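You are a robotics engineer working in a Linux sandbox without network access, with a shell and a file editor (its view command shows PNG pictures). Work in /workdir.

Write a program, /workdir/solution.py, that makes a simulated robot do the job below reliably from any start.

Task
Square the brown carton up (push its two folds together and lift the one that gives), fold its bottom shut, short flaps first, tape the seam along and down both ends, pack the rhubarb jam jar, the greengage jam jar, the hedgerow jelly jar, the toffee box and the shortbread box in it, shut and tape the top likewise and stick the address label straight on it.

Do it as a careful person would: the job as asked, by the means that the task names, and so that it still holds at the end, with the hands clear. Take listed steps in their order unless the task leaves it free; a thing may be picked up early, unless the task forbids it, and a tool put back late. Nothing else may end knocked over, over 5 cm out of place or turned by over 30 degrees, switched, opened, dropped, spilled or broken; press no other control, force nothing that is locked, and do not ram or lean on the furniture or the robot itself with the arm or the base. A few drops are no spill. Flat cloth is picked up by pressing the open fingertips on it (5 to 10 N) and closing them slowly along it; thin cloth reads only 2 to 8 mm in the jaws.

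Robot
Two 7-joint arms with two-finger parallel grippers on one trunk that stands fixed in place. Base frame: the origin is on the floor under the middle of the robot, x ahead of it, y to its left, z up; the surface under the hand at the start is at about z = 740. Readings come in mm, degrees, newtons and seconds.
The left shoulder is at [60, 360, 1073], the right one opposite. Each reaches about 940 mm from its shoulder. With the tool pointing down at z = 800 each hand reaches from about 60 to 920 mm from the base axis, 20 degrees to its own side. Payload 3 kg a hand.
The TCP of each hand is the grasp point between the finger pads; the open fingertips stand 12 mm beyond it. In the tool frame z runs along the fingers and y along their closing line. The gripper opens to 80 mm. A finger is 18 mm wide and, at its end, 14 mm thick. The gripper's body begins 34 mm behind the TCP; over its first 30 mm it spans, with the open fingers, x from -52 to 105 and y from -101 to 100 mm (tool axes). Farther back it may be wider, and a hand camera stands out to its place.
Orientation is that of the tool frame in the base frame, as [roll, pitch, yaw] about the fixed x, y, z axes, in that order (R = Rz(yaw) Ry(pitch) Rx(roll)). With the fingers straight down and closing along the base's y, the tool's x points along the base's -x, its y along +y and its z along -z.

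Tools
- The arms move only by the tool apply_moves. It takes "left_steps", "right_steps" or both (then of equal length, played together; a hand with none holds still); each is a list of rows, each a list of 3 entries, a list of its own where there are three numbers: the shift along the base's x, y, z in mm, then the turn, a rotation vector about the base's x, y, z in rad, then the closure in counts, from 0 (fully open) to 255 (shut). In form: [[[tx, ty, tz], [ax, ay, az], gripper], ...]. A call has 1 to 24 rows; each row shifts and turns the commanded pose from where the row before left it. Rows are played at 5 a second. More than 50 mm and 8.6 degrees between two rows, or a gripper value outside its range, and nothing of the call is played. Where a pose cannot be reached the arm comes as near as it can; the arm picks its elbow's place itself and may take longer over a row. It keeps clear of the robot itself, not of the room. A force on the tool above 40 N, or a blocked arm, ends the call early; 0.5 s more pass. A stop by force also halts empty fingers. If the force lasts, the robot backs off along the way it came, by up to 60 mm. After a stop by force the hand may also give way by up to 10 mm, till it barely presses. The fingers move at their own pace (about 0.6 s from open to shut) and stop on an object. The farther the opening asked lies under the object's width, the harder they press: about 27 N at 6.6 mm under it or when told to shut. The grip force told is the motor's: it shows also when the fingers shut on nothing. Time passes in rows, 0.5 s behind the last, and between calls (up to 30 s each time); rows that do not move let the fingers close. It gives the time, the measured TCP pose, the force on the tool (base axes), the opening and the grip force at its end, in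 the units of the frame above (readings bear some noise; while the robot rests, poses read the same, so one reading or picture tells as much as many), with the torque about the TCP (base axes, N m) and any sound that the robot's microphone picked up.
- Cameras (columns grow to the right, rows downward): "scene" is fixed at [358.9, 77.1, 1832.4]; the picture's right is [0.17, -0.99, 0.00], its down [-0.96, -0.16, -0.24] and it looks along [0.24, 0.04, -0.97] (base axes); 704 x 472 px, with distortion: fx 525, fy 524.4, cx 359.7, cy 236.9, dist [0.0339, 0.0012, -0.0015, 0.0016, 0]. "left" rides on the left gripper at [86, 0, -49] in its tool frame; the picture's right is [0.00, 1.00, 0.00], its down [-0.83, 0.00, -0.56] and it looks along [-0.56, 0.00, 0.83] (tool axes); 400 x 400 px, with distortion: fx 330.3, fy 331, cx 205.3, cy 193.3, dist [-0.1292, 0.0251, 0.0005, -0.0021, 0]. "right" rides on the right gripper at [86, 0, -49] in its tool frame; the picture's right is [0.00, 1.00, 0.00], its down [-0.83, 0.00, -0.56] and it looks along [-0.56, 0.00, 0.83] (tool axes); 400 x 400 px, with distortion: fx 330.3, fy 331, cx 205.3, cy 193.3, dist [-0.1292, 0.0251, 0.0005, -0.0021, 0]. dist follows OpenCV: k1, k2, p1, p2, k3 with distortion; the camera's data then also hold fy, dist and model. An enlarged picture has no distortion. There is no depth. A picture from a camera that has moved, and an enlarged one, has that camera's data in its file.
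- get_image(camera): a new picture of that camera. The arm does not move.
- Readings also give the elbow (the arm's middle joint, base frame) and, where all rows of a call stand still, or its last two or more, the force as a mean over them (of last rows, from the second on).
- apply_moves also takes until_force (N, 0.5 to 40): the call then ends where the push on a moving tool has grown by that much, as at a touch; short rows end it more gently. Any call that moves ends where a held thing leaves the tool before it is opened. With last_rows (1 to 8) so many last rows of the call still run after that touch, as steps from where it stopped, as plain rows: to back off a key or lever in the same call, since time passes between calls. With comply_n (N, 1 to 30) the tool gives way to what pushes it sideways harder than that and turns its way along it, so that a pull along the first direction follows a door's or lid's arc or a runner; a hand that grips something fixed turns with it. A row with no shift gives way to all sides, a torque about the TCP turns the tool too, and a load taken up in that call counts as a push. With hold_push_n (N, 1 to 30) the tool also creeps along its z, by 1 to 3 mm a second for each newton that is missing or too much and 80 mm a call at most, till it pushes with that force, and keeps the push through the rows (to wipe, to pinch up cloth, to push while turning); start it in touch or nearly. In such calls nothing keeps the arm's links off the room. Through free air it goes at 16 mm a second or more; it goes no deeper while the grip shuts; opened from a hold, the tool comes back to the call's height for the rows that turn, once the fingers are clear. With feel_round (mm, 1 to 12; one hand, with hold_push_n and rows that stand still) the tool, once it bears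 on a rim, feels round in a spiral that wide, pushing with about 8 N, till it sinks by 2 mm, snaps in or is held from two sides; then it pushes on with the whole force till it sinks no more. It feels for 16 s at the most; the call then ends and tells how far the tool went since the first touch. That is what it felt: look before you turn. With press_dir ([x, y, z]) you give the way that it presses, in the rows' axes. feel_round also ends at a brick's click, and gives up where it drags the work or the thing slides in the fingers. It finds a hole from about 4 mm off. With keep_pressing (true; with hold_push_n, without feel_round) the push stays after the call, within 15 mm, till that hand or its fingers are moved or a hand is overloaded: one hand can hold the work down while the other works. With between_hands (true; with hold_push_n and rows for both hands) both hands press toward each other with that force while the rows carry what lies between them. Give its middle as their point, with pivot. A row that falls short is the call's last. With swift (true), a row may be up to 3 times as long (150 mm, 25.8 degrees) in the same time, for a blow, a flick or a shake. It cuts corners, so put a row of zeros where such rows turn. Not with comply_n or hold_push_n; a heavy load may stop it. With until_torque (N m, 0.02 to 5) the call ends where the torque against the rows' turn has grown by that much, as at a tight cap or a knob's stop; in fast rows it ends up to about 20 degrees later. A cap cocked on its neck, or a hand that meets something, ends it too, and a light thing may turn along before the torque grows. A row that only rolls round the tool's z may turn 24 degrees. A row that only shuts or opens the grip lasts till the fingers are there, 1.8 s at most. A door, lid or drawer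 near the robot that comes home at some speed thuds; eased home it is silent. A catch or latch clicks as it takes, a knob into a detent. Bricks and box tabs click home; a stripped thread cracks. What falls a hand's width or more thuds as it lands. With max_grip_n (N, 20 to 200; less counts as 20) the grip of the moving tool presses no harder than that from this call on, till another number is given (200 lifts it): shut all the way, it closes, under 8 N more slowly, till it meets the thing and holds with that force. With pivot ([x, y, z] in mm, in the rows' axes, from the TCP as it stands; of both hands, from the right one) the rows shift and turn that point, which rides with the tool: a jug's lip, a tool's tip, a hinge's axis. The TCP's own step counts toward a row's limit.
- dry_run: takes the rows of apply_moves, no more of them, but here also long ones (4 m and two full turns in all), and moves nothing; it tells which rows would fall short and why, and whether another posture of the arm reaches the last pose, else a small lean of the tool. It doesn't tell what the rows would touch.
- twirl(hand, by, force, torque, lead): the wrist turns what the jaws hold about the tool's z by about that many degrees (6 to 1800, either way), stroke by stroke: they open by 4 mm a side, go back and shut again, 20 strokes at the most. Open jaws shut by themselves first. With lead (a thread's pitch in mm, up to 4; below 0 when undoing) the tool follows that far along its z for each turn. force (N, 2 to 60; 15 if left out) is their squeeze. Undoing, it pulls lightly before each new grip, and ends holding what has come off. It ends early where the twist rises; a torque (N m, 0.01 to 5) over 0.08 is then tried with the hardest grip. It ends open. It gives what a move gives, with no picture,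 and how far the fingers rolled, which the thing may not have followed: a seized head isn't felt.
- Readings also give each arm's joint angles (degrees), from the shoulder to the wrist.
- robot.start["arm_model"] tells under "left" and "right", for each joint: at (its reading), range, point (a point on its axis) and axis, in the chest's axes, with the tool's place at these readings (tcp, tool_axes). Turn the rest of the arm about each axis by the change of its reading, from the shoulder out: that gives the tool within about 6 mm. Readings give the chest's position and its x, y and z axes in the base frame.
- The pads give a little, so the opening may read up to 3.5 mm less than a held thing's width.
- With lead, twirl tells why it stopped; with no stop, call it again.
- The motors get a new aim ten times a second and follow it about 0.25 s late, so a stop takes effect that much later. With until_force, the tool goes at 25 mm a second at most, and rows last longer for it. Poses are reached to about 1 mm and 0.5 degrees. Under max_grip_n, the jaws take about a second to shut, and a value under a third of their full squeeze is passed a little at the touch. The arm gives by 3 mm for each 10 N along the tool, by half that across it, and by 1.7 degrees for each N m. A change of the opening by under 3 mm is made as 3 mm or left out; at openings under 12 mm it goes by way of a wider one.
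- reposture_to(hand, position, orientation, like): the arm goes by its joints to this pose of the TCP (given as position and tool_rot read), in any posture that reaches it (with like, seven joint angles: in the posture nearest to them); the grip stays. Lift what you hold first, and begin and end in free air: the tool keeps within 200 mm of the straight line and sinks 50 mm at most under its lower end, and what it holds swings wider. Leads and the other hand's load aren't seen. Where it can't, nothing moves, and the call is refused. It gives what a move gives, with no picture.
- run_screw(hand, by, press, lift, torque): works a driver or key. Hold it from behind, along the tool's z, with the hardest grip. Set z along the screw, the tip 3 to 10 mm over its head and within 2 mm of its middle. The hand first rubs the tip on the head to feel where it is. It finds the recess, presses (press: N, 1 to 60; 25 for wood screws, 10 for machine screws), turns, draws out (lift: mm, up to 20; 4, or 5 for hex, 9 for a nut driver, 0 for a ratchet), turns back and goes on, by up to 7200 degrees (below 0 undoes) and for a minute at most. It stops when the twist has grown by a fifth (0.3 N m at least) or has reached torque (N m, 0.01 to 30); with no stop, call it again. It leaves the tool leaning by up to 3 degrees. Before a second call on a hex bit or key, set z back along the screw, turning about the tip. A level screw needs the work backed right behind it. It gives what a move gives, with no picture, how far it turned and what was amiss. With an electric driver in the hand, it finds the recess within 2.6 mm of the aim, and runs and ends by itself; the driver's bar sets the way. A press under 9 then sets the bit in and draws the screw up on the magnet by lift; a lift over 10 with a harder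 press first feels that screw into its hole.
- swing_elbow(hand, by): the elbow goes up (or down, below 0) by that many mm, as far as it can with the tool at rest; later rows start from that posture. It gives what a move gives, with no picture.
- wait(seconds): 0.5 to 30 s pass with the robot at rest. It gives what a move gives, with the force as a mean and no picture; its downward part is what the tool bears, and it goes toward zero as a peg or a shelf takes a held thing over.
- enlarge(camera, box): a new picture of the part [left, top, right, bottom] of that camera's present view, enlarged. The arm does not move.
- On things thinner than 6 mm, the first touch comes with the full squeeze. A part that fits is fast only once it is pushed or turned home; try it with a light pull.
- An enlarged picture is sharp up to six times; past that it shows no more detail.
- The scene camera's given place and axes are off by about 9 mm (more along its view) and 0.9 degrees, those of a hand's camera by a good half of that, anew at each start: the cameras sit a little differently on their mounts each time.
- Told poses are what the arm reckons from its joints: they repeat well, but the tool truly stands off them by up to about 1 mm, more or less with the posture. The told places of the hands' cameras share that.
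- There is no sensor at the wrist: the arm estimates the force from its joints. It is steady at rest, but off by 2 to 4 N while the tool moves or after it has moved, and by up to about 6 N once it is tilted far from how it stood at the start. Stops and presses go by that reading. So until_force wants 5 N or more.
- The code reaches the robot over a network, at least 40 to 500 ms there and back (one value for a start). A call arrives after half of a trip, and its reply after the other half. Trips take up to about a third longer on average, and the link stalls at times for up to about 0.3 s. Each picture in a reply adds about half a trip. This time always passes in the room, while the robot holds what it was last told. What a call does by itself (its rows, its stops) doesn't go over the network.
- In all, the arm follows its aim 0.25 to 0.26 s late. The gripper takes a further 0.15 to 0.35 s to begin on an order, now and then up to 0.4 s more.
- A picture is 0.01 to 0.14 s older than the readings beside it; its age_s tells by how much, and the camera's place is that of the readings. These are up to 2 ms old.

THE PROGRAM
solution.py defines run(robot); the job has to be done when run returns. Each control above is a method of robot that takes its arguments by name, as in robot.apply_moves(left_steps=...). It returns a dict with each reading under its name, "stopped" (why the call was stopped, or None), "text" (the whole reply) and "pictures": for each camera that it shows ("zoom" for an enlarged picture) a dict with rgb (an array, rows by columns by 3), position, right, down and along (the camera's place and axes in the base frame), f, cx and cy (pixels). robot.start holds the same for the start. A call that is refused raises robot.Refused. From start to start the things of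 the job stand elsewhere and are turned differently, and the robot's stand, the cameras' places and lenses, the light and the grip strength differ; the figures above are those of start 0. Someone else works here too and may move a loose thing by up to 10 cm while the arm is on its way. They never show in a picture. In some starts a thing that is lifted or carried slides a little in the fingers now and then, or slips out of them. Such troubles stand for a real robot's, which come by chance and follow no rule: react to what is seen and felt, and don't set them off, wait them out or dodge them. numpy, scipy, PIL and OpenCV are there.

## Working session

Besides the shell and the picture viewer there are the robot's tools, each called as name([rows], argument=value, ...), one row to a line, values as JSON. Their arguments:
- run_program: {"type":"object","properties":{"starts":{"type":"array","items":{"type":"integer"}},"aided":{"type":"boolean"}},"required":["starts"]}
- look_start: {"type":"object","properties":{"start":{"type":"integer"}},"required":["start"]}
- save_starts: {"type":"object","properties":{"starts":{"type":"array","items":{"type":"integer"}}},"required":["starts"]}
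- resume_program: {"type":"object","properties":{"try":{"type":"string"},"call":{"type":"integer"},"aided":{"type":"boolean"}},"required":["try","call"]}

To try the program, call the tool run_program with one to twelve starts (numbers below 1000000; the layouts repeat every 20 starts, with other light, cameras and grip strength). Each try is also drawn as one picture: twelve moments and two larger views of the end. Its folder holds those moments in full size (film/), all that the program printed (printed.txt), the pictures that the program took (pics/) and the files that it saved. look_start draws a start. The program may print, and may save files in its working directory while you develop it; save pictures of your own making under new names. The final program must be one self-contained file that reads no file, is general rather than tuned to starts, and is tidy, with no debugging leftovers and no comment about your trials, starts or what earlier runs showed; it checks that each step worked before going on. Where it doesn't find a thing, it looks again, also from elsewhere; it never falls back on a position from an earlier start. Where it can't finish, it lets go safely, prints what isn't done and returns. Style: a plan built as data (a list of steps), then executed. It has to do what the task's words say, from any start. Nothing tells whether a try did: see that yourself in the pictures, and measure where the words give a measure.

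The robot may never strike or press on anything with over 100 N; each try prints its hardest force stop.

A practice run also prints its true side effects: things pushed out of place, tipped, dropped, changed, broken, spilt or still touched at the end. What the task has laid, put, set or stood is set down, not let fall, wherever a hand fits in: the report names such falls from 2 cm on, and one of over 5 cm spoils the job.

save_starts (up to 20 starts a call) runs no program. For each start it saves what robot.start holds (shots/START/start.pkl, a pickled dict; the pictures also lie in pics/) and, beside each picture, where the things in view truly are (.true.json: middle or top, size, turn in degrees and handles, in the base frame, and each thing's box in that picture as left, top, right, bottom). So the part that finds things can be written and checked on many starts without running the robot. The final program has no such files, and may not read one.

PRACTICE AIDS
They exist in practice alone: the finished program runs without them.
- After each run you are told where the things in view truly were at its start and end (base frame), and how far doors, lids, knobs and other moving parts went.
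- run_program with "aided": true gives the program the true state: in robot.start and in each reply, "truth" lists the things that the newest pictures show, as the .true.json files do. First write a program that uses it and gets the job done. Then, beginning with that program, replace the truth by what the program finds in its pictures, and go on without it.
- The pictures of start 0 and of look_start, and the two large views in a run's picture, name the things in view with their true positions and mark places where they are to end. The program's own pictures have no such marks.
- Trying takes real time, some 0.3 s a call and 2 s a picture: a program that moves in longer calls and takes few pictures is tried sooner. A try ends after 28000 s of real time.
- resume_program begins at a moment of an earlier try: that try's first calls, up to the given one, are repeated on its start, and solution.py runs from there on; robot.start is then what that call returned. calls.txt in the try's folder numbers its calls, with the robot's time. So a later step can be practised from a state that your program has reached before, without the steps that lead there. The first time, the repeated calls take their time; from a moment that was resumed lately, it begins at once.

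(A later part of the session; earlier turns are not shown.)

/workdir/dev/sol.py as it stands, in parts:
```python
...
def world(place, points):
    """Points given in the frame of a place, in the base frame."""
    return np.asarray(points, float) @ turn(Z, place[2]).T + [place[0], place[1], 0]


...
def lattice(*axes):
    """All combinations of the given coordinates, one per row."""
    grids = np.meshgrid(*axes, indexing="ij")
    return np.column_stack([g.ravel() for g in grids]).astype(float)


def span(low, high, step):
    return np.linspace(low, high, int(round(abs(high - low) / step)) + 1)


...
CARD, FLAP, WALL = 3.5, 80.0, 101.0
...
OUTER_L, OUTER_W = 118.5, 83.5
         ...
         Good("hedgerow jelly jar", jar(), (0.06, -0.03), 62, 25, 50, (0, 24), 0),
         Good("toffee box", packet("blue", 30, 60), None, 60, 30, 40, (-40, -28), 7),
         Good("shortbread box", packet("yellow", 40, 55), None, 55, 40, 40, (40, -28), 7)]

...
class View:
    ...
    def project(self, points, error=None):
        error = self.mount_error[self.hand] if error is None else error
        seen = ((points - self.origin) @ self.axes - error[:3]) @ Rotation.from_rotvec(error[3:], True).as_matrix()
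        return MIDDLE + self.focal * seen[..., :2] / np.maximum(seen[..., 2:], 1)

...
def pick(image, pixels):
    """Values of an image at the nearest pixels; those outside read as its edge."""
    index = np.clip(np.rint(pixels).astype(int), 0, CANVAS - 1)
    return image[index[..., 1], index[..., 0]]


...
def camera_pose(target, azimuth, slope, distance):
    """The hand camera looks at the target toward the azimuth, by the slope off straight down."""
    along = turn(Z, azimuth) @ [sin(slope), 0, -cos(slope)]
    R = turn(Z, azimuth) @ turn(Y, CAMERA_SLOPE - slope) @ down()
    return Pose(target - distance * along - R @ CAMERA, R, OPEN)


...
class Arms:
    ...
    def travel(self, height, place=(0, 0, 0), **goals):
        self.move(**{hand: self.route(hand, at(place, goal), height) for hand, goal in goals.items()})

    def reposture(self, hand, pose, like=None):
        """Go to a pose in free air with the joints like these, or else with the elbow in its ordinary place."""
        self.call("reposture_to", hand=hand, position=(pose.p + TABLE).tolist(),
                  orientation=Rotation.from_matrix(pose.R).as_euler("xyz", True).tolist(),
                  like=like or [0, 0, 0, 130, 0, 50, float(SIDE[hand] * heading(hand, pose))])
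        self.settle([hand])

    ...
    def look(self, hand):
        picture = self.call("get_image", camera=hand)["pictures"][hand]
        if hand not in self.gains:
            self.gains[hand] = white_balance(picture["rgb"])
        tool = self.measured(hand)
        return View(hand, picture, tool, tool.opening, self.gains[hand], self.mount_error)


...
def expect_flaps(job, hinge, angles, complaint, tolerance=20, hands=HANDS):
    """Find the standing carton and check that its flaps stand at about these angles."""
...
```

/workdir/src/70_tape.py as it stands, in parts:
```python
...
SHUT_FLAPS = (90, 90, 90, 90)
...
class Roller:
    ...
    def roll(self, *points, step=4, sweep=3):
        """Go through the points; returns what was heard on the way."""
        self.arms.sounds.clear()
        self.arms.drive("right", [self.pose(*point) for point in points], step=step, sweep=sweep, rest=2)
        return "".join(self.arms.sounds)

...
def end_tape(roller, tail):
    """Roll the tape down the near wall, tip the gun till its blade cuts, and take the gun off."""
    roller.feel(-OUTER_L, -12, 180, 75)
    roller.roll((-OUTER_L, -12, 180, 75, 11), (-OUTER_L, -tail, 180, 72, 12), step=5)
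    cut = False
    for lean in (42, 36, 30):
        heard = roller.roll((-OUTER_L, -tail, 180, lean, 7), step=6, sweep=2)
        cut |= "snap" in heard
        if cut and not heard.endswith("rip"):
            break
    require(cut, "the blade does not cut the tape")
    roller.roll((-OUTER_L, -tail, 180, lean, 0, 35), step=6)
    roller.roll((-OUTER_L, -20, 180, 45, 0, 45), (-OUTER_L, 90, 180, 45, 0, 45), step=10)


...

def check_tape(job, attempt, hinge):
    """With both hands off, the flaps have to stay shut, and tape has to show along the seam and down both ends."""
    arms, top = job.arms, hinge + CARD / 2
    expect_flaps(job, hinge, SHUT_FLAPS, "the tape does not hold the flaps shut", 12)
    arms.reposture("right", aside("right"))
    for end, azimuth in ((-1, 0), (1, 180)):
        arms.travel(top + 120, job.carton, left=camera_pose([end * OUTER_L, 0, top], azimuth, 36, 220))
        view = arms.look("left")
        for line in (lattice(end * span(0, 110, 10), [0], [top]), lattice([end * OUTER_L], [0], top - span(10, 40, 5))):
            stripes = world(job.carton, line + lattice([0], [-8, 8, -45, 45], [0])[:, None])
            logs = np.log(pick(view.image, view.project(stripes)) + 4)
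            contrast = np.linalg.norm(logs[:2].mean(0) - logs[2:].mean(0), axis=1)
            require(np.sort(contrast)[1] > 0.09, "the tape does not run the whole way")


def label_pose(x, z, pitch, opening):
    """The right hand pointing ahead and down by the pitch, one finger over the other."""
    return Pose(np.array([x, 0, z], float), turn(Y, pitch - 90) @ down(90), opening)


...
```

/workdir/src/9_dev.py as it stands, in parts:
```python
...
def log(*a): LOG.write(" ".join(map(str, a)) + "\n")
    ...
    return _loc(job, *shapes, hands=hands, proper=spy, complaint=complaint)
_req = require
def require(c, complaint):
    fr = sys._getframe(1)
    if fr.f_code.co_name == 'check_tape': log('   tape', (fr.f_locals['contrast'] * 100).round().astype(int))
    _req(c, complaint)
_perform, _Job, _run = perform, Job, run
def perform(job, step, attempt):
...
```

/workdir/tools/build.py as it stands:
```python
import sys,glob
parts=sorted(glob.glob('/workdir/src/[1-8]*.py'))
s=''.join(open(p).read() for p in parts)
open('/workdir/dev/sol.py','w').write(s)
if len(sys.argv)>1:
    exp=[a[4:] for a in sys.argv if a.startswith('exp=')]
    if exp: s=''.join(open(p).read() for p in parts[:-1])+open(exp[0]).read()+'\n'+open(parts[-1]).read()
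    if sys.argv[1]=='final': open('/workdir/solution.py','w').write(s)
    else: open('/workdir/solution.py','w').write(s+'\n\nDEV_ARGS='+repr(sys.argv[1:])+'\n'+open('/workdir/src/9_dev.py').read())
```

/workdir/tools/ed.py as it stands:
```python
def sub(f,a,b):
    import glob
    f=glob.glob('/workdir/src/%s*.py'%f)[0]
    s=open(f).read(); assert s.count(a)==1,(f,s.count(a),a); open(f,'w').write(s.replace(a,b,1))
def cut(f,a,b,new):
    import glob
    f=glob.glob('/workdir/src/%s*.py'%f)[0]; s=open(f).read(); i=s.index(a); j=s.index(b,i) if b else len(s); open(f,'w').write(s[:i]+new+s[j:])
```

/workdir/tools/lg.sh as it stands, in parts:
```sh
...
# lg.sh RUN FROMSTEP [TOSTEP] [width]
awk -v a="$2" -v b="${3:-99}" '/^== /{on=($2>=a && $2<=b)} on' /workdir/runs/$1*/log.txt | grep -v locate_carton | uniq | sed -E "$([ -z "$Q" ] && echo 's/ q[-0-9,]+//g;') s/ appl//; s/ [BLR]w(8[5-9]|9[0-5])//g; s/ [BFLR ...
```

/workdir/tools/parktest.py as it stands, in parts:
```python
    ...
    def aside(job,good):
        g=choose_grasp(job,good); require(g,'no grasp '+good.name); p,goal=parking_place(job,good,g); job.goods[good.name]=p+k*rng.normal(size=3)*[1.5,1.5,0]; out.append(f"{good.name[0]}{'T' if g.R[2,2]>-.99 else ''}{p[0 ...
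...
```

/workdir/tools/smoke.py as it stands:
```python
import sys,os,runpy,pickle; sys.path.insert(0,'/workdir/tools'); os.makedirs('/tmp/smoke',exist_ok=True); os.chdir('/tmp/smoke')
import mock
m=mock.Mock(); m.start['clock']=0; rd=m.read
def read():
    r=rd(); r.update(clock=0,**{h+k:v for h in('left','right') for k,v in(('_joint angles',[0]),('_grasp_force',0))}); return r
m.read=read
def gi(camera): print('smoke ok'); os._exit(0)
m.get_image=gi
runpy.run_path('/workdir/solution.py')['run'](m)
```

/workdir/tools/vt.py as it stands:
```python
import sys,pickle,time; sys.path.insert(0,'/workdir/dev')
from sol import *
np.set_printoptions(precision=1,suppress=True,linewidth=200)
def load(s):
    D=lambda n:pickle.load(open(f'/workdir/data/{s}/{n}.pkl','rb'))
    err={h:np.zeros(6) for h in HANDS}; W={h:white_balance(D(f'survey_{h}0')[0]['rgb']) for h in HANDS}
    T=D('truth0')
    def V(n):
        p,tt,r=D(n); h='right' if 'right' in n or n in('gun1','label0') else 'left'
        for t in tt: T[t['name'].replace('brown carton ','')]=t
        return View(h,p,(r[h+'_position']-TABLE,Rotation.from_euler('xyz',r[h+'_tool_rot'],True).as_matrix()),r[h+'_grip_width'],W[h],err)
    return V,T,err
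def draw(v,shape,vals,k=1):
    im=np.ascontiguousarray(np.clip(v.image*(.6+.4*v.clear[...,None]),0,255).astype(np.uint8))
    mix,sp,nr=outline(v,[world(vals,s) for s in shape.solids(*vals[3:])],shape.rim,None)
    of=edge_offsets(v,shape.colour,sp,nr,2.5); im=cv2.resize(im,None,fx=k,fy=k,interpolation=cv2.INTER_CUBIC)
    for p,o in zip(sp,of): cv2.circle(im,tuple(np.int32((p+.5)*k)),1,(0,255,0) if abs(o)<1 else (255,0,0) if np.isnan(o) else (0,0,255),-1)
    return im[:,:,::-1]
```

```bash
cd /workdir; sed -n 363,425p runs/075_start58/log.txt | sed -E 's/ q[-0-9,]+//g; s/ [BLR]w(8[5-9]|9[0-5])//g; s/ [BFLR]b(89|90|91)//g' | cut -c1-230
```

```text
== 20 pack the shortbread box @315 t=855 
316 carry:835 appl |l 713,411,152 F-0,-1,0 w58 (540,191,792 y-1.0 t90) Ft-84 Rt-26  
   fit yellow [714.8 406.1  89.9] -> [713.4 404.2  89.8] [98]
318 carry:835 appl |l 715,410,92 F2,-1,0 w58 (540,191,792 y-1.0 t90) Ft-84 Rt-26  
319 take:878 appl |l 715,409,46 F0,-1,-1 w58 (540,191,792 y-1.0 t90) Ft-84 Rt-26  
320 take:879 appl |l 715,409,47 F0,-1,-1 w39g27 <shor -5,0,19 t0> (540,191,792 y-1.0 t90) Ft-84 Rt-26  
321 carry:835 appl |l 577,79,199 F-0,-0,-1 w39g27 <shor -5,-0,19 t0> (540,191,792 y-1.0 t90) Bt-85 Ft-84 Lt-25 Rt-26  
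322 pack:986 appl |l 577,79,134 F0,-0,-2 w39g27 <shor -5,1,19 t0> (540,191,792 y-1.0 t90) Bt-85 Ft-84 Rt-26  
323 pack:987 appl |l 578,79,107 F-1,-2,-1 w39g27 <shor -3,1,20 t7> (540,191,792 y-1.0 t90) Bt-85 Rt-26  stopped in row 2 (left hand): the force on the tool changed by as much as was asked; the commanded pose now lies on the row's 
!! pack the shortbread box: stopped in row 2 (left hand): the force on the tool changed by as much as was asked
324 free_hand:1681 appl |l 576,79,330 F1,0,-2 w39g28 <shor -3,-0,19 t7> (540,191,792 y-1.0 t90) Bt-85 Ft-84 Lt-25 Rt-26  
325 free_hand:1682 repo |l 713,412,300 F0,-2,-1 w39g27 <shor -4,-0,19 t6> (540,191,792 y-1.0 t90) Ft-84 Rt-26  
326 free_hand:1684 appl |l 714,411,89 F1,-1,-1 w39g27 <shor -3,-0,20 t7> (540,191,792 y-1.0 t90) Ft-84 Rt-26  
327 set_down:583 appl |l 714,411,51 F1,0,3 w39g27 <shor -3,-1,19 t6> (540,191,792 y-1.0 t90) Ft-84 Rt-26  
328 free_hand:1687 appl |l 714,411,51 F1,-0,0 w58 (540,191,792 y-1.0 t90) Ft-84 Rt-26  
329 free_hand:1688 appl |l 713,411,201 F1,-0,-2 w58 (540,191,792 y-1.0 t90) Ft-84 Rt-26  
   est [541.6 109.2  -0.4] goods {'shor': [-1.0, -6.0]}
== 20 pack the shortbread box @329 t=893 AGAIN
330 carry:835 appl |l 714,411,153 F1,-1,-1 w58 (540,191,792 y-1.0 t90) Ft-84 Rt-26  
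   fit yellow [716.4 410.2  89.8] -> [714.9 409.6  89.4] [100]
332 carry:835 appl |l 715,417,94 F1,0,-1 w58 (540,191,792 y-1.0 t90) Ft-84 Rt-26  
333 take:878 appl |l 715,417,48 F0,-1,0 w58 (540,191,792 y-1.0 t90) Ft-84 Rt-26  
334 take:879 appl |l 715,417,49 F0,-1,1 w39g27 <shor -8,0,22 t0> (540,191,792 y-1.0 t90) Ft-84 Rt-26  
335 carry:835 appl |l 575,80,200 F1,-0,-1 w39g27 <shor -8,-0,21 t0> (540,191,792 y-1.0 t90) Bt-85 Ft-84 Lt-25 Rt-26  
336 pack:986 appl |l 575,80,136 F1,-1,-1 w39g27 <shor -7,-0,21 t0> (540,191,792 y-1.0 t90) Bt-85 Ft-84 Rt-26  
337 pack:987 appl |l 575,81,109 F2,-1,-1 w39g27 <shor -6,0,22 t6> (540,191,792 y-1.0 t90) Bt-85 Ft-84 Rt-26  stopped in row 2 (left hand): the force on the tool changed by as much as was asked; the commanded pose now lies on the r
!! pack the shortbread box: stopped in row 2 (left hand): the force on the tool changed by as much as was asked
338 free_hand:1681 appl |l 575,81,330 F2,0,-1 w39g27 <shor -6,-0,21 t6> (540,191,792 y-1.0 t90) Bt-85 Ft-84 Lt-25 Rt-26  
339 free_hand:1682 repo |l 715,417,300 F0,-2,-1 w39g28 <shor -6,-0,22 t6> (540,191,792 y-1.0 t90) Ft-84 Rt-26  
340 free_hand:1684 appl |l 715,416,88 F0,-0,-1 w39g26 <shor -6,-0,22 t6> (540,191,792 y-1.0 t90) Ft-84 Rt-26  
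341 set_down:583 appl |l 716,416,53 F-1,1,7 w39g27 <shor -5,-1,22 t6> (540,191,792 y-1.0 t90) Ft-84 Rt-26  
342 free_hand:1687 appl |l 716,416,53 F1,0,1 w58 (540,191,792 y-1.0 t90) Ft-84 Rt-26  
343 free_hand:1688 appl |l 715,416,200 F-0,-0,0 w58 (540,191,792 y-1.0 t90) Ft-84 Rt-26  
   est [541.6 109.2  -0.4] goods {'shor': [-1.0, -2.0]}
== 20 pack the shortbread box @343 t=927 AGAIN
344 carry:835 appl |l 715,404,158 F-0,-1,0 w58 (540,191,792 y-1.0 t90) Ft-84 Rt-26  
345 carry:835 appl |l 715,403,154 F1,-1,-1 w58 (540,191,792 y-1.0 t90) Ft-84 Rt-26  
   fit yellow [717.9 412.6  89.4] -> [715.4 413.8  89. ] [100]
   moved shortbread box 716,412,767 -> 768,396,767 t0 seen 346
347 carry:835 appl |l 716,407,94 F0,-1,0 w58 (540,191,792 y-1.0 t90) Ft-84 Rt-26  
   moved shortbread box 768,396,767 -> 811,384,767 t0 seen 347
348 take:878 appl |l 715,407,49 F0,-2,0 w58 (540,191,792 y-1.0 t90) Ft-84 Rt-26  
349 take:879 appl |l 715,407,48 F0,-2,0 w0g21 (540,191,792 y-1.0 t90) Ft-84 Rt-26  
350 take:881 appl |l 715,408,153 F1,-1,0 w58 (540,191,792 y-1.0 t90) Ft-84 Rt-26  
!! pack the shortbread box: the shortbread box is not between the fingers
   est [541.6 109.2  -0.4] goods {'shor': [-96.0, 30.0]}
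== 20 pack the shortbread box @350 t=945 AGAIN
351 carry:835 appl |l 716,408,154 F1,-1,0 w58 (540,191,792 y-1.0 t90) Ft-84 Rt-26  
   fit yellow [805.4 383.8 -90. ] -> [810.6 386.  -89.9] [100]
353 carry:835 appl |l 800,396,154 F0,0,-1 w58 (540,191,792 y-1.0 t90) Ft-84 Rt-26  
354 carry:835 appl |l 811,394,153 F1,-1,-1 w58 (540,191,792 y-1.0 t90) Ft-84 Rt-26  
   fit yellow [813.6 383.  -89.9] -> [812.2 384.  -90.4] [100]
356 carry:835 appl |l 813,392,94 F1,-2,-0 w58 (540,191,792 y-1.0 t90) Ft-84 Rt-26  
357 take:878 appl |l 813,392,48 F-0,-1,1 w58 (540,191,792 y-1.0 t90) Ft-84 Rt-26  
358 take:879 appl |l 813,392,48 F0,-1,1 w39g27 <shor -8,0,20 t0> (540,191,792 y-1.0 t90) Ft-84 Rt-26  
359 carry:835 appl |l 575,82,200 F2,-1,-2 w39g27 <shor -7,-0,20 t0> (540,191,792 y-1.0 t90) Bt-85 Ft-84 Lt-25 Rt-26  
360 pack:986 appl |l 575,82,135 F1,-0,-0 w39g27 <shor -8,1,20 t0> (540,191,792 y-1.0 t90) Bt-85 Ft-84 Rt-26  
361 pack:987 appl |l 576,83,73 F2,-0,-0 w39g27 <shor -7,0,20 t0> (540,191,792 y-1.0 t90) Bt-86 Rt-26  
   moved shortbread box 583,83,793 -> 584,82,775 t0 seen 361
362 pack:990 appl |l 575,82,73 F2,-1,1 w45 (540,191,792 y-1.0 t90) Bt-86 Rt-26  
363 pack:991 appl |l 575,83,245 F2,-1,-0 w45 (540,191,792 y-1.0 t90) Bt-85 Ft-84 Lt-25 Rt-26  
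364 pack:992 appl |l 575,83,246 F2,-1,-0 w80 (540,191,792 y-1.0 t90) Bt-85 Ft-84 Lt-25 Rt-26  
   est [541.6 109.2  -0.4] goods {}
```

```bash
cd /workdir; sed -n '194,277p;356,373p' runs/075_start68/log.txt | grep -v locate_carton | sed -E 's/ q[-0-9,]+//g; s/ [BLR]w(8[5-9]|9[0-5])//g; s/ [BFLR]b(89|90|91)//g' | cut -c1-200; grep -h "   tape" runs/075*/log.txt | cut -c1-100 | head -80
```

```text
== 11 tape the bottom @166 t=414 
167 hold_shut:1236 appl |l 458,111,196 F-3,-0,17 w49 (547,192,871 y178.0 t90)  
   fit card [541.4 110.6  -1.4  90.   90.   90.   90. ] -> [541.6 114.1  -3.1  80.9 126.  119.5  88.4] [60 64]
   fit card [541.4 110.6  -6.4  90.   90.   90.   90. ] -> [541.7 114.5  -3.1 124.8  54.  125.4  88.6] [59 62]
   flaps (90, 90, 90, 90) [0. 0. 0. 0.]
175 take_gun:1391 appl |r 542,-330,179 F-1,0,0 w80 (547,192,871 y178.0 t90)  
   fit red [ 559. -310.    0.] -> [ 564.5 -307.7    6.3] [70]
177 grip_handle:1359 appl |r 530,-328,76 F-1,1,0 w80 (547,192,871 y178.0 t90)  
178 grip_handle:1360 appl |r 530,-329,45 F-2,1,1 w80 (547,192,871 y178.0 t90)  
179 grip_handle:1361 appl |r 539,-328,46 F-2,0,0 w32 (547,192,871 y178.0 t90)  
180 grip_handle:1362 appl |r 539,-328,46 F-2,0,0 w22g27 <red  -29,17,17 t0> (547,192,871 y178.0 t90)  
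181 slide_gun:1382 appl |r 539,-292,46 F-2,-2,3 w22g27 <red  -29,17,17 t0> (547,192,871 y178.0 t90)  
182 release_gun:1375 appl |r 533,-292,179 F0,1,-0 w80 (547,192,871 y178.0 t90)  
183 grip_handle:1359 appl |r 530,-294,74 F-3,1,1 w80 (547,192,871 y178.0 t90)  
184 grip_handle:1360 appl |r 530,-294,28 F-1,-0,0 w80 (547,192,871 y178.0 t90)  
185 grip_handle:1361 appl |r 539,-292,28 F-2,-0,-0 w32 (547,192,871 y178.0 t90)  
186 grip_handle:1362 appl |r 539,-292,28 F-1,1,-0 w22g27 <red  -28,17,-1 t0> (547,192,871 y178.0 t90)  
187 carry_gun:1405 appl |r 590,-214,313 F-1,-2,-2 w22g28 <red  -28,18,-0 t90> (547,192,871 y178.0 t90)  
188 carry_gun:1405 appl |r 711,105,300 F-2,0,-1 w22g27 <red  -27,17,-0 t90> (547,192,871 y178.0 t90)  
   droop -0.8
190 feel:1455 appl |r 705,105,301 F0,-0,-2 w22g27 <red  -28,17,-1 t91> (547,192,871 y178.0 t90)  
191 feel:1455 appl |r 702,106,300 F0,-1,-2 w22g27 <red  -27,17,-1 t91> (547,192,871 y178.0 t90)  
192 feel:1455 appl |r 699,106,301 F-1,0,-2 w22g27 <red  -28,17,-0 t91> (547,192,871 y178.0 t90)  
193 feel:1455 appl |r 696,106,301 F2,-0,-3 w22g27 <red  -28,17,-1 t91> (547,192,871 y178.0 t90)  
194 start_tape:1468 appl |r 684,106,328 F5,-1,-4 w23g27 <red  -28,19,0 t93> (547,192,871 y178.0 t90) ['heard: rip'] 
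195 start_tape:1470 appl |r 682,106,348 F5,-2,-3 w23g28 <red  -28,20,-0 t93> (547,192,871 y178.0 t90) ['heard: rip'] 
196 start_tape:1471 appl |r 686,106,371 F-0,-2,-3 w22g27 <red  -29,18,0 t93> (547,192,871 y178.0 t90)  
197 feel:1455 appl |r 686,106,371 F-0,-2,-3 w22g27 <red  -29,18,0 t93> (547,192,871 y178.0 t90)  
198 feel:1455 appl |r 686,106,368 F-1,-2,-2 w22g27 <red  -29,18,0 t93> (547,192,871 y178.0 t90)  
199 feel:1455 appl |r 686,106,367 F-0,-2,3 w22g27 <red  -30,17,-0 t93> (547,192,871 y178.0 t90) ['heard: rip'] 
200 feel:1455 appl |r 686,107,366 F1,-2,9 w22g27 <red  -30,18,-0 t93> (547,192,871 y178.0 t90)  
201 start_tape:1474 appl |r 620,111,366 F2,-2,11 w22g28 <red  -29,17,0 t93> (547,192,871 y178.0 t90) ['heard: rip, rip'] 
202 tape_seam:1518 appl |l 533,213,238 F-1,-1,-1 w80 (547,193,871 y178.0 t90)  
203 tape_seam:1518 appl |l 546,187,201 F-0,0,2 w80 (547,193,871 y178.0 t90)  
204 tape_seam:1521 appl |l 548,188,198 F1,1,18 w80 (547,193,871 y178.0 t90)  
205 follow_seam:1479 appl |r 433,120,350 F-0,-1,13 w23g27 <red  -28,20,0 t92> (547,193,871 y178.0 t90) ['heard: rip, rip'] 
206 follow_seam:1479 appl |r 298,127,298 F-1,-1,1 w23g27 <red  -29,19,1 t92> (547,194,871 y178.0 t90) ['heard: rip'] 
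207 follow_seam:1481 appl |r 248,130,247 F-2,-3,-3 w22g27 <red  -30,17,1 t92> (547,193,871 y178.0 t90) ['heard: rip'] 
208 tape_seam:1524 appl |l 612,111,200 F1,-1,0 w70 (547,193,871 y178.0 t90)  
209 tape_seam:1525 appl |l 612,110,196 F-4,0,19 w70 (547,193,871 y178.0 t90)  
210 feel:1455 appl |r 248,130,247 F-2,-2,-2 w22g27 <red  -30,17,1 t92> (547,193,871 y178.0 t90)  
211 feel:1455 appl |r 251,130,247 F-1,-2,-2 w22g27 <red  -30,17,1 t92> (547,192,871 y178.0 t90)  
212 feel:1455 appl |r 254,130,247 F-1,-1,-2 w22g27 <red  -29,17,1 t92> (547,192,871 y178.0 t90)  
213 feel:1455 appl |r 256,130,247 F-3,-1,-3 w22g27 <red  -30,17,2 t92> (547,192,872 y178.0 t90)  
214 feel:1455 appl |r 258,130,247 F-7,-1,-2 w22g27 <red  -30,17,1 t92> (548,192,872 y178.0 t90)  
215 end_tape:1488 appl |r 266,130,219 F-6,-1,-2 w22g27 <red  -30,17,2 t92> (549,192,871 y179.0 t90)  
216 end_tape:1491 appl |r 330,126,280 F-3,-1,-3 w23g27 <red  -31,16,2 t94> (549,192,871 y179.0 t90) ['heard: snap'] 
217 end_tape:1496 appl |r 288,129,277 F0,-2,-2 w23g27 <red  -31,16,1 t94> (549,192,871 y179.0 t90)  
218 end_tape:1497 appl |r 270,129,416 F-1,-0,-4 w23g27 <red  -30,16,1 t94> (549,192,871 y179.0 t90)  
219 tape_seam:1527 appl |l 556,375,345 F1,-1,0 w80 (548,193,871 y179.0 t90)  
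   est [541.6 114.1  -3.1] goods {'shor': [1.0, 3.0], 'toff': [1.0, 2.0], 'hedg': [-0.0, 3.0], 'gree': [-1.0, 2.0], 'rhub': [-1.0, 3.0]}
== 12 put the tape gun back @219 t=533 
220 carry_gun:1405 appl |r 525,-257,238 F-2,-0,-4 w22g27 <red  -30,17,2 t18> (548,193,871 y179.0 t90)  
221 carry_gun:1405 appl |r 537,-291,61 F-1,1,-3 w22g27 <red  -30,18,3 t7> (548,193,871 y179.0 t90)  
222 set_down:583 appl |r 538,-291,28 F-1,-0,-2 w22g27 <red  -30,18,-0 t0> (548,193,871 y179.0 t90)  
223 release_gun:1375 appl |r 532,-291,178 F-2,0,0 w80 (548,193,871 y179.0 t90)  
224 grip_handle:1359 appl |r 528,-291,73 F-1,0,1 w80 (548,193,871 y179.0 t90)  
225 grip_handle:1360 appl |r 529,-291,44 F-2,0,1 w80 (548,193,871 y179.0 t90)  
226 grip_handle:1361 appl |r 538,-290,44 F-2,-0,0 w32 (548,193,871 y179.0 t90)  
227 grip_handle:1362 appl |r 538,-290,44 F-2,-1,1 w22g27 <red  -29,17,15 t0> (548,193,871 y179.0 t90)  
228 slide_gun:1382 appl |r 537,-326,44 F-1,1,-0 w22g26 <red  -30,18,15 t0> (548,193,871 y179.0 t90)  
229 release_gun:1375 appl |r 531,-326,177 F-1,-2,-0 w80 (548,193,871 y179.0 t90)  
   fit red [ 555.5 -307.7    0.3] -> [ 562.5 -305.5    6.9] [72]
   est [541.6 114.1  -3.1] goods {'shor': [1.0, 3.0], 'toff': [1.0, 2.0], 'hedg': [-0.0, 3.0], 'gree': [-1.0, 2.0], 'rhub': [-1.0, 3.0]}
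== 13 check the bottom tape @230 t=556 
   fit card [541.6 114.1  -3.1  90.   90.   90.   90. ] -> [543.4 112.6  -1.9  82.6 126.   65.2  96.4] [77 63]
   fit card [541.6 114.1   1.9  90.   90.   90.   90. ] -> [543.4 112.7  -1.9  83.2 126.   65.2  88.2] [79 63]
   flaps (90, 90, 90, 90) [0. 0. 0. 0.]
238 check_tape:1566 repo |r 450,-400,370 F-1,1,-0 w80 (548,193,871 y179.0 t90)  
239 check_tape:1568 appl |l 383,118,315 F2,-0,0 w80 (548,193,871 y179.0 t90)  
   tape [68 68 68 67 66 69 64 63 62 61 57 57]
   tape [2 2 1 1 1 2 1]
!! check the bottom tape: the tape does not run the whole way
   est [543.4 112.7  -1.9] goods {'shor': [1.0, 3.0], 'toff': [1.0, 2.0], 'hedg': [-0.0, 3.0], 'gree': [-1.0, 2.0], 'rhub': [-1.0, 3.0]}
== 13 check the bottom tape @313 t=726 AGAIN
   fit card [543.  113.9  -2.9  90.   90.   90.   90. ] -> [544.9 112.5  -1.5  83.  126.   66.3  96.2] [78 65]
   fit card [543.  113.9   2.1  90.   90.   90.   90. ] -> [544.9 112.5  -1.6  83.7 126.   66.3  82.9] [74 61]
   flaps (90, 90, 90, 90) [0. 0. 0. 0.]
321 check_tape:1566 repo |r 449,-400,370 F-2,1,-0 w80 (549,193,871 y179.0 t90)  
322 check_tape:1568 appl |l 385,116,315 F-0,-1,1 w80 (549,193,871 y179.0 t90)  
   tape [67 69 67 67 69 65 64 62 62 61 60 55]
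   tape [88 86 86 82 82 81 78]
324 check_tape:1568 appl |l 668,109,316 F-0,-2,-1 w80 (549,193,871 y179.0 t90)  
325 check_tape:1568 appl |l 706,109,315 F0,-1,0 w80 (549,193,871 y179.0 t90)  
   tape [12 15 20 25 33 37 42 48 49 54 58 64]
   tape [22 22 19 17 19 19 19]
   est [544.9 112.5  -1.5] goods {'shor': [1.0, 3.0], 'toff': [1.0, 2.0], 'hedg': [-0.0, 3.0], 'gree': [-1.0, 2.0], 'rhub': [-1.0, 3.0]}
   tape [57 54 54 53 53 48 48 45 43 39 36 28]
   tape [74 72 67 77 71 66 65]
   tape [45 46 51 58 58 59 60 61 60 57 60 70]
   tape [20 19 15 16 18 17 17]
   tape [63 59 58 56 56 55 53 47 45 44 34 53]
   tape [61 60 62 60 63 61 56]
   tape [41 46 49 56 53 61 60 63 61 66 62 73]
   tape [21 17 17 15 14 16 13]
   tape [69 71 68 66 66 66 67 65 63 63 60 47]
   tape [90 84 79 79 81 75 74]
   tape [47 34 29 16 12 13 19 26 33 36 42 45]
   tape [39 43 42 41 37 41 37]
   tape [72 73 72 69 68 68 68 66 64 64 60 61]
   tape [57 58 56 57 56 52 54]
   tape [58 44 36 25 15 12 13 24 29 35 39 46]
   tape [40 42 41 35 37 33 31]
   tape [54 54 52 54 52 50 50 46 44 43 39 39]
   tape [85 82 79 77 78 76 73]
   tape [16 13 14 19 25 30 36 41 42 49 51 63]
   tape [25 27 23 20 19 23 18]
   tape [61 59 60 58 57 56 57 52 51 47 40 53]
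   tape [47 45 44 40 39 34 37]
   tape [23 13 13 15 22 29 32 38 43 49 53 64]
   tape [28 27 24 22 21 19 20]
   tape [53 52 52 51 51 50 47 45 42 40 36 35]
   tape [80 79 77 79 75 76 76]
   tape [32 38 42 46 47 50 50 56 58 62 72 81]
   tape [36 35 31 29 28 26 25]
   tape [57 52 57 53 52 50 50 45 43 38 34 54]
   tape [76 76 78 74 71 72 71]
   tape [25 32 38 42 47 48 50 55 60 64 70 83]
   tape [26 29 27 27 26 25 22]
   tape [62 65 62 67 64 59 62 57 59 58 56 39]
   tape [96 94 95 98 93 90 93]
   tape [31 22 17 17 22 25 34 36 44 47 48 48]
   tape [30 31 24 24 21 23 27]
   tape [70 70 71 68 65 69 67 68 66 62 60 41]
   tape [67 65 59 61 56 54 48]
   tape [18 15 16 21 28 29 37 43 51 49 57 60]
   tape [24 24 19 23 19 17 18]
   tape [60 58 56 59 57 54 55 50 47 46 42 73]
   tape [18 18 15 15 14 14 13]
   tape [54 58 58 62 65 68 68 70 67 63 65 63]
   tape [20 18 18 16 16 16 16]
   tape [67 65 65 62 60 60 58 55 54 48 44 75]
   tape [16 15 15 14 14 14 14]
   tape [50 54 58 61 64 67 69 71 71 66 64 67]
   tape [18 17 17 20 17 19 20]
   tape [68 68 68 67 66 69 64 63 62 61 57 57]
   tape [2 2 1 1 1 2 1]
   tape [67 69 67 67 69 65 64 62 62 61 60 55]
   tape [88 86 86 82 82 81 78]
   tape [12 15 20 25 33 37 42 48 49 54 58 64]
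   tape [22 22 19 17 19 19 19]
   tape [74 71 74 74 68 72 68 69 63 63 58 58]
   tape [53 48 46 39 40 37 31]
   tape [14 11 18 23 32 36 44 51 55 61 64 73]
   tape [29 27 26 21 23 22 20]
   tape [56 57 54 56 55 55 52 51 50 47 46 47]
   tape [38 40 37 34 33 33 31]
   tape [14 16 20 25 30 36 41 47 48 50 55 54]
   tape [37 34 31 27 26 24 25]
   tape [64 61 61 60 56 58 58 55 53 53 49 40]
   tape [33 31 33 31 29 29 28]
   tape [13 13 16 22 27 36 41 49 50 50 53 57]
   tape [23 24 21 21 20 20 18]
```

```bash
cd /workdir; cat tools/rv.py | head -40; ls runs/075_start58/views | tr '\n' ' '; grep -n "moved" runs/075_start58/log.txt | cut -c1-120; sed -n 348,362p runs/075_start58/log.txt | sed -E 's/ q[-0-9,]+//g; s/ [BLR]w(8[5-9]|9[0-5])//g; s/ [BFLR]b(89|90|91)//g' | cut -c1-200
```

```text
import sys,glob; sys.path.insert(0,'/workdir/tools')
from vt import *
def rview(run,n):
    d=glob.glob(f'/workdir/runs/{run}*')[0]
    hand,pic,tool,gains,err,T,seen,step=pickle.load(open(f'{d}/views/{int(n):03d}.pkl','rb'))
    return View(hand,pic,tool,tool[2],gains,err),T
def show(ims,cols=3,name='out'):
    while len(ims)%cols: ims.append(ims[0]*0)
    cv2.imwrite(f'/workdir/view/{name}.png',np.vstack([np.hstack(ims[i:i+cols]) for i in range(0,len(ims),cols)]))
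def raw(v): return np.ascontiguousarray(np.clip(v.image,0,255).astype(np.uint8)[:,:,::-1])
if __name__=='__main__': show([raw(rview(sys.argv[1],n)[0]) for n in sys.argv[2:]],min(3,len(sys.argv)-2))
002.pkl 003.pkl 005.pkl 006.pkl 010.pkl 012.pkl 015.pkl 018.pkl 020.pkl 023.pkl 027.pkl 029.pkl 031.pkl 033.pkl 035.pkl 037.pkl 046.pkl 048.pkl 058.pkl 060.pkl 069.pkl 073.pkl 076.pkl 083.pkl 086.pkl 102.pkl 105.pkl 118.pkl 121.pkl 130.pkl 133.pkl 143.pkl 146.pkl 158.pkl 161.pkl 163.pkl 176.pkl 217.pkl 221.pkl 224.pkl 227.pkl 230.pkl 245.pkl 248.pkl 261.pkl 264.pkl 267.pkl 277.pkl 280.pkl 290.pkl 292.pkl 302.pkl 304.pkl 315.pkl 317.pkl 331.pkl 346.pkl 352.pkl 355.pkl 365.pkl 369.pkl 372.pkl 386.pkl 389.pkl 406.pkl 409.pkl 411.pkl 424.pkl 464.pkl 468.pkl 471.pkl 474.pkl 477.pkl 479.pkl 485.pkl 503.pkl 314:   moved rhubarb jam jar 476,134,788 -> 476,134,778 t0 seen 273
329:   moved greengage jam jar 607,132,789 -> 606,131,778 t0 seen 286
343:   moved hedgerow jelly jar 541,132,789 -> 541,133,775 t0 seen 298
358:   moved toffee box 507,80,789 -> 510,79,777 t6 seen 311
401:   moved shortbread box 716,412,767 -> 768,396,767 t0 seen 346
403:   moved shortbread box 768,396,767 -> 811,384,767 t0 seen 347
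421:   moved shortbread box 583,83,793 -> 584,82,775 t0 seen 361
559:   moved address label 616,-424,815 -> 617,-424,824 t0 seen 481
570:   moved address label 545,65,860 -> 542,65,845 t0 seen 490
== 19 pack the toffee box @302 t=825 
303 carry:835 appl |l 638,452,157 F0,-1,-0 w58 (540,191,792 y-1.0 t90) Ft-84 Rt-26  
   fit blue [642.5 450.4 -37.7] -> [642.8 449.9 -27.9] [98]
305 carry:835 appl |l 638,451,97 F-0,-0,-1 w58 (540,191,792 y-1.0 t90) Ft-84 Rt-26  
306 take:878 appl |l 638,451,53 F1,-0,-1 w58 (540,191,792 y-1.0 t90) Ft-84 Rt-26  
307 take:879 appl |l 638,451,53 F0,0,1 w40g27 <toff -3,0,23 t0> (540,191,792 y-1.0 t90) Ft-84 Rt-26  
308 carry:835 appl |l 528,130,244 F1,-1,-1 w40g27 <toff -3,0,22 t0> (540,191,792 y-1.0 t90) Bt-84 Ft-84 Lt-25 Rt-26  
309 carry:835 appl |l 510,79,200 F0,-1,-1 w40g27 <toff -4,-0,23 t0> (540,191,792 y-1.0 t90) Bt-84 Ft-84 Lt-25 Rt-26  
310 pack:986 appl |l 510,79,134 F1,-1,0 w40g27 <toff -4,0,22 t0> (540,191,792 y-1.0 t90) Bt-84 Ft-84 Lt-25  
311 pack:987 appl |l 510,80,72 F-0,-1,-0 w40g27 <toff -4,-0,23 t0> (540,191,792 y-1.0 t90) Bt-88 Lt-25  
   moved toffee box 507,80,789 -> 510,79,777 t6 seen 311
312 pack:990 appl |l 511,80,71 F1,0,-0 w45 (540,191,792 y-1.0 t90) Bt-88 Lt-25  
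313 pack:991 appl |l 510,80,244 F1,-0,-0 w45 (540,191,792 y-1.0 t90) Bt-85 Ft-84 Lt-25 Rt-26  
314 pack:992 appl |l 510,79,244 F1,-1,0 w80 (540,191,792 y-1.0 t90) Bt-85 Ft-84 Lt-25 Rt-26  
   est [541.6 109.2  -0.4] goods {'shor': [-0.0, 2.0]}
```

```bash
cd /workdir; for d in runs/075*; do echo $d; grep -E "end_tape:1488|start_tape:14(68|70)" $d/log.txt | sed -E 's/ q[-0-9,]+//g; s/ [BLR]w(8[5-9]|9[0-5])//g; s/ [BFLR][bt](89|90|91)//g' | awk '{printf "%s %s %s %s | ", $2,$6,$7,$11} END{print ""}' | sed 's/start_tape:14//g; s/end_tape:1488/END/g'; done
```

```text
runs/075_start43
68 F10,-0,-3 w22g40 (543,191,872 | 70 F8,-0,-3 w22g40 (543,191,872 | END F-8,1,-0 w22g40 (545,191,871 | 68 F8,3,-3 w23g40 (541,186,792 | 70 F8,3,-3 w23g40 (541,186,792 | END F-6,2,-3 w22g39 (543,186,792 | 
runs/075_start52
68 F4,1,-6 w23g29 (518,191,871 | 70 F4,1,-6 w23g28 (518,191,871 | END F-5,2,-2 w22g28 (520,191,871 | 68 F4,-0,-5 w23g29 (512,188,792 | 70 F4,0,-5 w23g28 (512,188,792 | END F-5,-0,-4 w22g28 (513,188,792 | 
runs/075_start55
68 F7,0,-0 w23g32 (543,193,871 | 70 F7,1,-1 w23g32 (543,193,872 | END F-9,1,1 w22g32 (545,193,871 | 68 F7,1,-1 w23g32 (537,193,792 | 70 F7,1,-1 w23g32 (537,193,792 | END F-8,2,1 w22g32 (540,193,792 | 
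runs/075_start56
68 F5,-2,-5 w23g26 (543,190,871 | 70 F6,-2,-5 w23g25 (543,190,871 | END F-5,-0,-4 w23g26 (544,190,871 | 68 F6,-1,-4 w23g26 (541,187,792 | 70 F5,1,-5 w23g26 (541,187,792 | END F-6,-1,-3 w23g25 (542,187,792 | 
runs/075_start58
68 F7,0,-2 w23g27 (543,190,871 | 70 F7,1,-1 w23g27 (543,190,871 | END F-4,1,-1 w23g26 (543,189,871 | 68 F8,1,-0 w23g27 (541,187,792 | 70 F7,1,-2 w23g27 (541,187,792 | END F-4,0,-4 w22g27 (543,187,792 | 
runs/075_start65
68 F9,1,-3 w23g22 (542,191,871 | 70 F7,2,-4 w23g22 (542,191,871 | END F-1,0,-2 w22g22 (542,191,871 | 68 F8,-0,-2 w23g23 (534,185,792 | 70 F8,-1,-1 w23g22 (534,185,792 | END F-3,-1,-1 w22g22 (535,185,792 | 
runs/075_start68
68 F5,-1,-4 w23g27 (547,192,871 | 70 F5,-2,-3 w23g28 (547,192,871 | END F-6,-1,-2 w22g27 (549,192,871 | 68 F5,-1,-2 w23g26 (548,192,871 | 70 F4,-2,-3 w23g27 (548,192,871 | END F-9,-1,-1 w22g27 (550,192,871 | 68 F3,-0,-3 w23g27 (546,192,792 | 70 F3,-0,-3 w23g27 (546,192,792 | END F-8,-2,0 w22g27 (548,192,792 | 
runs/075_start79
68 F5,-4,-5 w23g32 (504,192,871 | 70 F4,-4,-3 w23g33 (504,192,871 | END F-6,-3,-4 w22g32 (506,192,871 | 68 F6,-4,-4 w23g33 (506,191,792 | 70 F5,-5,-4 w23g32 (506,191,792 | END F-8,-5,-3 w22g32 (507,190,792 | 
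```

```bash
cd /workdir; for d in runs/075* runs/071*; do echo $d; grep -E -B2 "end_tape:1[0-9]+ " $d/log.txt | grep -A2 -B1 -E "feel" | grep -E "feel|end_tape" | sed -E 's/ q[-0-9,]+//g; s/ [BLR]w(8[5-9]|9[0-5])//g; s/ [BFLR][bt](89|90|91)//g; s/ appl \|r//; s/<red[^>]*(t[0-9]+)>/\1/; s/ y-?[0-9.]+ t90//; s/:[0-9]+//; s/w2[0-9]g//' | awk '/feel/{last=$0;next} {if(last!=""){print "   ",last,"||",$0; last=""}}' | cut -c1-170; done
```

```text
runs/075_start43
    226 feel 256,120,246 F-6,-1,-2 40 t90 (544,191,872) ['heard: rip']  || 227 end_tape 262,120,218 F-8,1,-0 40 t90 (545,191,871) ['heard: rip'] 
    426 feel 258,104,169 F-5,1,-2 40 t90 (542,186,792)   || 427 end_tape 265,104,147 F-6,2,-3 39 t90 (543,186,792) ['heard: rip'] 
runs/075_start52
    195 feel 230,122,248 F-7,2,-4 27 t90 (519,191,872) ['heard: rip']  || 196 end_tape 238,122,219 F-5,2,-2 28 t90 (520,191,871) ['heard: rip'] 
    391 feel 222,110,172 F-4,-0,-5 28 t90 (512,188,792) ['heard: rip']  || 392 end_tape 228,110,151 F-5,-0,-4 28 t90 (513,188,792) ['heard: rip'] 
runs/075_start55
    208 feel 252,127,248 F-4,-0,1 32 t90 (544,193,872) ['heard: rip']  || 209 end_tape 259,128,220 F-9,1,1 32 t89 (545,193,871) ['heard: rip'] 
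    406 feel 255,108,169 F-5,1,0 32 t90 (538,193,792) ['heard: rip']  || 407 end_tape 262,108,147 F-8,2,1 32 t90 (540,193,792) ['heard: rip'] 
runs/075_start56
    200 feel 254,116,247 F-4,0,-2 26 t90 (544,191,872) ['heard: rip']  || 201 end_tape 265,116,219 F-5,-0,-4 26 t90 (544,190,871) ['heard: rip'] 
    411 feel 253,115,170 F-5,-1,-3 26 t90 (541,187,792) ['heard: rip']  || 412 end_tape 262,115,147 F-6,-1,-3 25 t90 (542,187,792) ['heard: rip'] 
runs/075_start58
    200 feel 255,110,247 F-3,1,-2 27 t90 (543,190,872) ['heard: rip']  || 201 end_tape 264,109,219 F-4,1,-1 26 t90 (543,189,871) ['heard: rip'] 
    448 feel 258,99,170 F-1,-0,-3 27 t90 (541,187,792) ['heard: rip']  || 449 end_tape 266,100,148 F-4,0,-4 27 t90 (543,187,792) ['heard: rip'] 
runs/075_start65
    224 feel 251,124,247 F1,-0,0 22 t90 (542,191,871) ['heard: rip']  || 225 end_tape 258,124,219 F-1,0,-2 22 t90 (542,191,871) ['heard: rip'] 
    434 feel 250,98,170 F0,-1,-2 22 t90 (534,185,792)   || 435 end_tape 258,98,149 F-3,-1,-1 22 t90 (535,185,792) ['heard: rip, rip'] 
runs/075_start68
    214 feel 258,130,247 F-7,-1,-2 27 t92 (548,192,872)   || 215 end_tape 266,130,219 F-6,-1,-2 27 t92 (549,192,871)  
    297 feel 260,129,248 F-6,-1,-1 27 t90 (550,192,872) ['heard: rip']  || 298 end_tape 266,129,220 F-9,-1,-1 27 t90 (550,192,871) ['heard: rip'] 
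    504 feel 261,107,170 F-6,-2,-2 26 t90 (547,192,792) ['heard: rip']  || 505 end_tape 268,107,149 F-8,-2,0 27 t90 (548,192,792) ['heard: rip'] 
runs/075_start79
    215 feel 214,126,248 F-3,-3,-3 31 t90 (505,192,872)   || 216 end_tape 221,126,220 F-6,-3,-4 32 t90 (506,192,871) ['heard: rip, rip'] 
    413 feel 220,113,171 F-6,-2,-3 32 t90 (506,190,792) ['heard: rip']  || 414 end_tape 226,113,149 F-8,-5,-3 32 t90 (507,190,792) ['heard: rip'] 
runs/071_start41
runs/071_start43
runs/071_start46
runs/071_start47
runs/071_start50
runs/071_start51
runs/071_start52
runs/071_start54
```

```bash
cd /workdir; cat tools/ed.py; cp -r src src_bak_2240; python3 - <<'E'
import sys; sys.path.insert(0,'tools')
from ed import *
sub('20', 'None, 60, 30, 40, (-40, -28), 7)', 'None, 60, 30, 40, (-47, -28), 14)')
sub('20', 'None, 55, 40, 40, (40, -28), 7)', 'None, 55, 40, 40, (46, -28), 13)')
sub('70', '''    roller.roll((-OUTER_L, -12, 180, 75, 11), (-OUTER_L, -tail, 180, 72, 12), step=5)
''', '''    for start, press in ((-12, 11), (-6, 14), (-6, 17)):
        if "rip" in roller.roll((-OUTER_L, start, 180, 75, press), (-OUTER_L, -tail, 180, 72, press + 1), step=5):
            break
''')
cut('70', 'def check_tape(', 'def label_pose(', '''def tape_contrast(job, top, end, slope):
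    """How much the seam differs from the card beside it, from the carton's middle to one end and down that end."""
    job.arms.travel(top + 120, job.carton, left=camera_pose([end * OUTER_L, 0, top], 90 + 90 * end, slope, 220))
    view = job.arms.look("left")
    line = np.vstack([lattice(end * span(0, 110, 10), [0], [top]), lattice([end * OUTER_L], [0], top - span(10, 40, 5))])
    stripes = world(job.carton, line + lattice([0], [-8, 8, -45, 45], [0])[:, None])
    logs = np.log(pick(view.image, view.project(stripes)) + 4)
    return np.linalg.norm(logs[:2].mean(0) - logs[2:].mean(0), axis=1)


def check_tape(job, attempt, hinge):
    """With both hands off, the flaps have to stay shut, and tape has to show along the seam and down both ends."""
    expect_flaps(job, hinge, SHUT_FLAPS, "the tape does not hold the flaps shut", 12)
    job.arms.reposture("right", aside("right"))
    for end in (-1, 1):
        require(any(np.sum(tape_contrast(job, hinge + CARD / 2, end, slope) < 0.07) < 2 for slope in (36, 26)),
                "the tape does not run the whole way")


''')
sub('9_', '''_req = require
def require(c, complaint):
    fr = sys._getframe(1)
    if fr.f_code.co_name == 'check_tape': log('   tape', (fr.f_locals['contrast'] * 100).round().astype(int))
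    _req(c, complaint)
''', '''_tc = tape_contrast
def tape_contrast(*a):
    c = _tc(*a); log('   tape', a[2:], (c * 100).round().astype(int)); return c
''')
E
sed -n '/def tape_contrast/,/def label_pose/p' src/70_tape.py | tail -8; python3 tools/build.py; python3 -u tools/smoke.py | tail -3; timeout 500 python3 tools/parktest.py 20 | tail -3; python3 tools/build.py tries=3 from=075_start68:11 until=14
```

```text
def sub(f,a,b):
    import glob
    f=glob.glob('/workdir/src/%s*.py'%f)[0]
    s=open(f).read(); assert s.count(a)==1,(f,s.count(a),a); open(f,'w').write(s.replace(a,b,1))
def cut(f,a,b,new):
    import glob
    f=glob.glob('/workdir/src/%s*.py'%f)[0]; s=open(f).read(); i=s.index(a); j=s.index(b,i) if b else len(s); open(f,'w').write(s[:i]+new+s[j:])
    expect_flaps(job, hinge, SHUT_FLAPS, "the tape does not hold the flaps shut", 12)
    job.arms.reposture("right", aside("right"))
    for end in (-1, 1):
        require(any(np.sum(tape_contrast(job, hinge + CARD / 2, end, slope) < 0.07) < 2 for slope in (36, 26)),
                "the tape does not run the whole way")


def label_pose(x, z, pitch, opening):
smoke ok
399 400 moves [  0   0   1  97 192 110]
13 13 tab 263 380 [500.  15.] [500. 110.] g356,348 h657,306 s729,336 r820,348 THERE IS NO FREE PLACE FOR THE TOFFEE BOX 4s
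```

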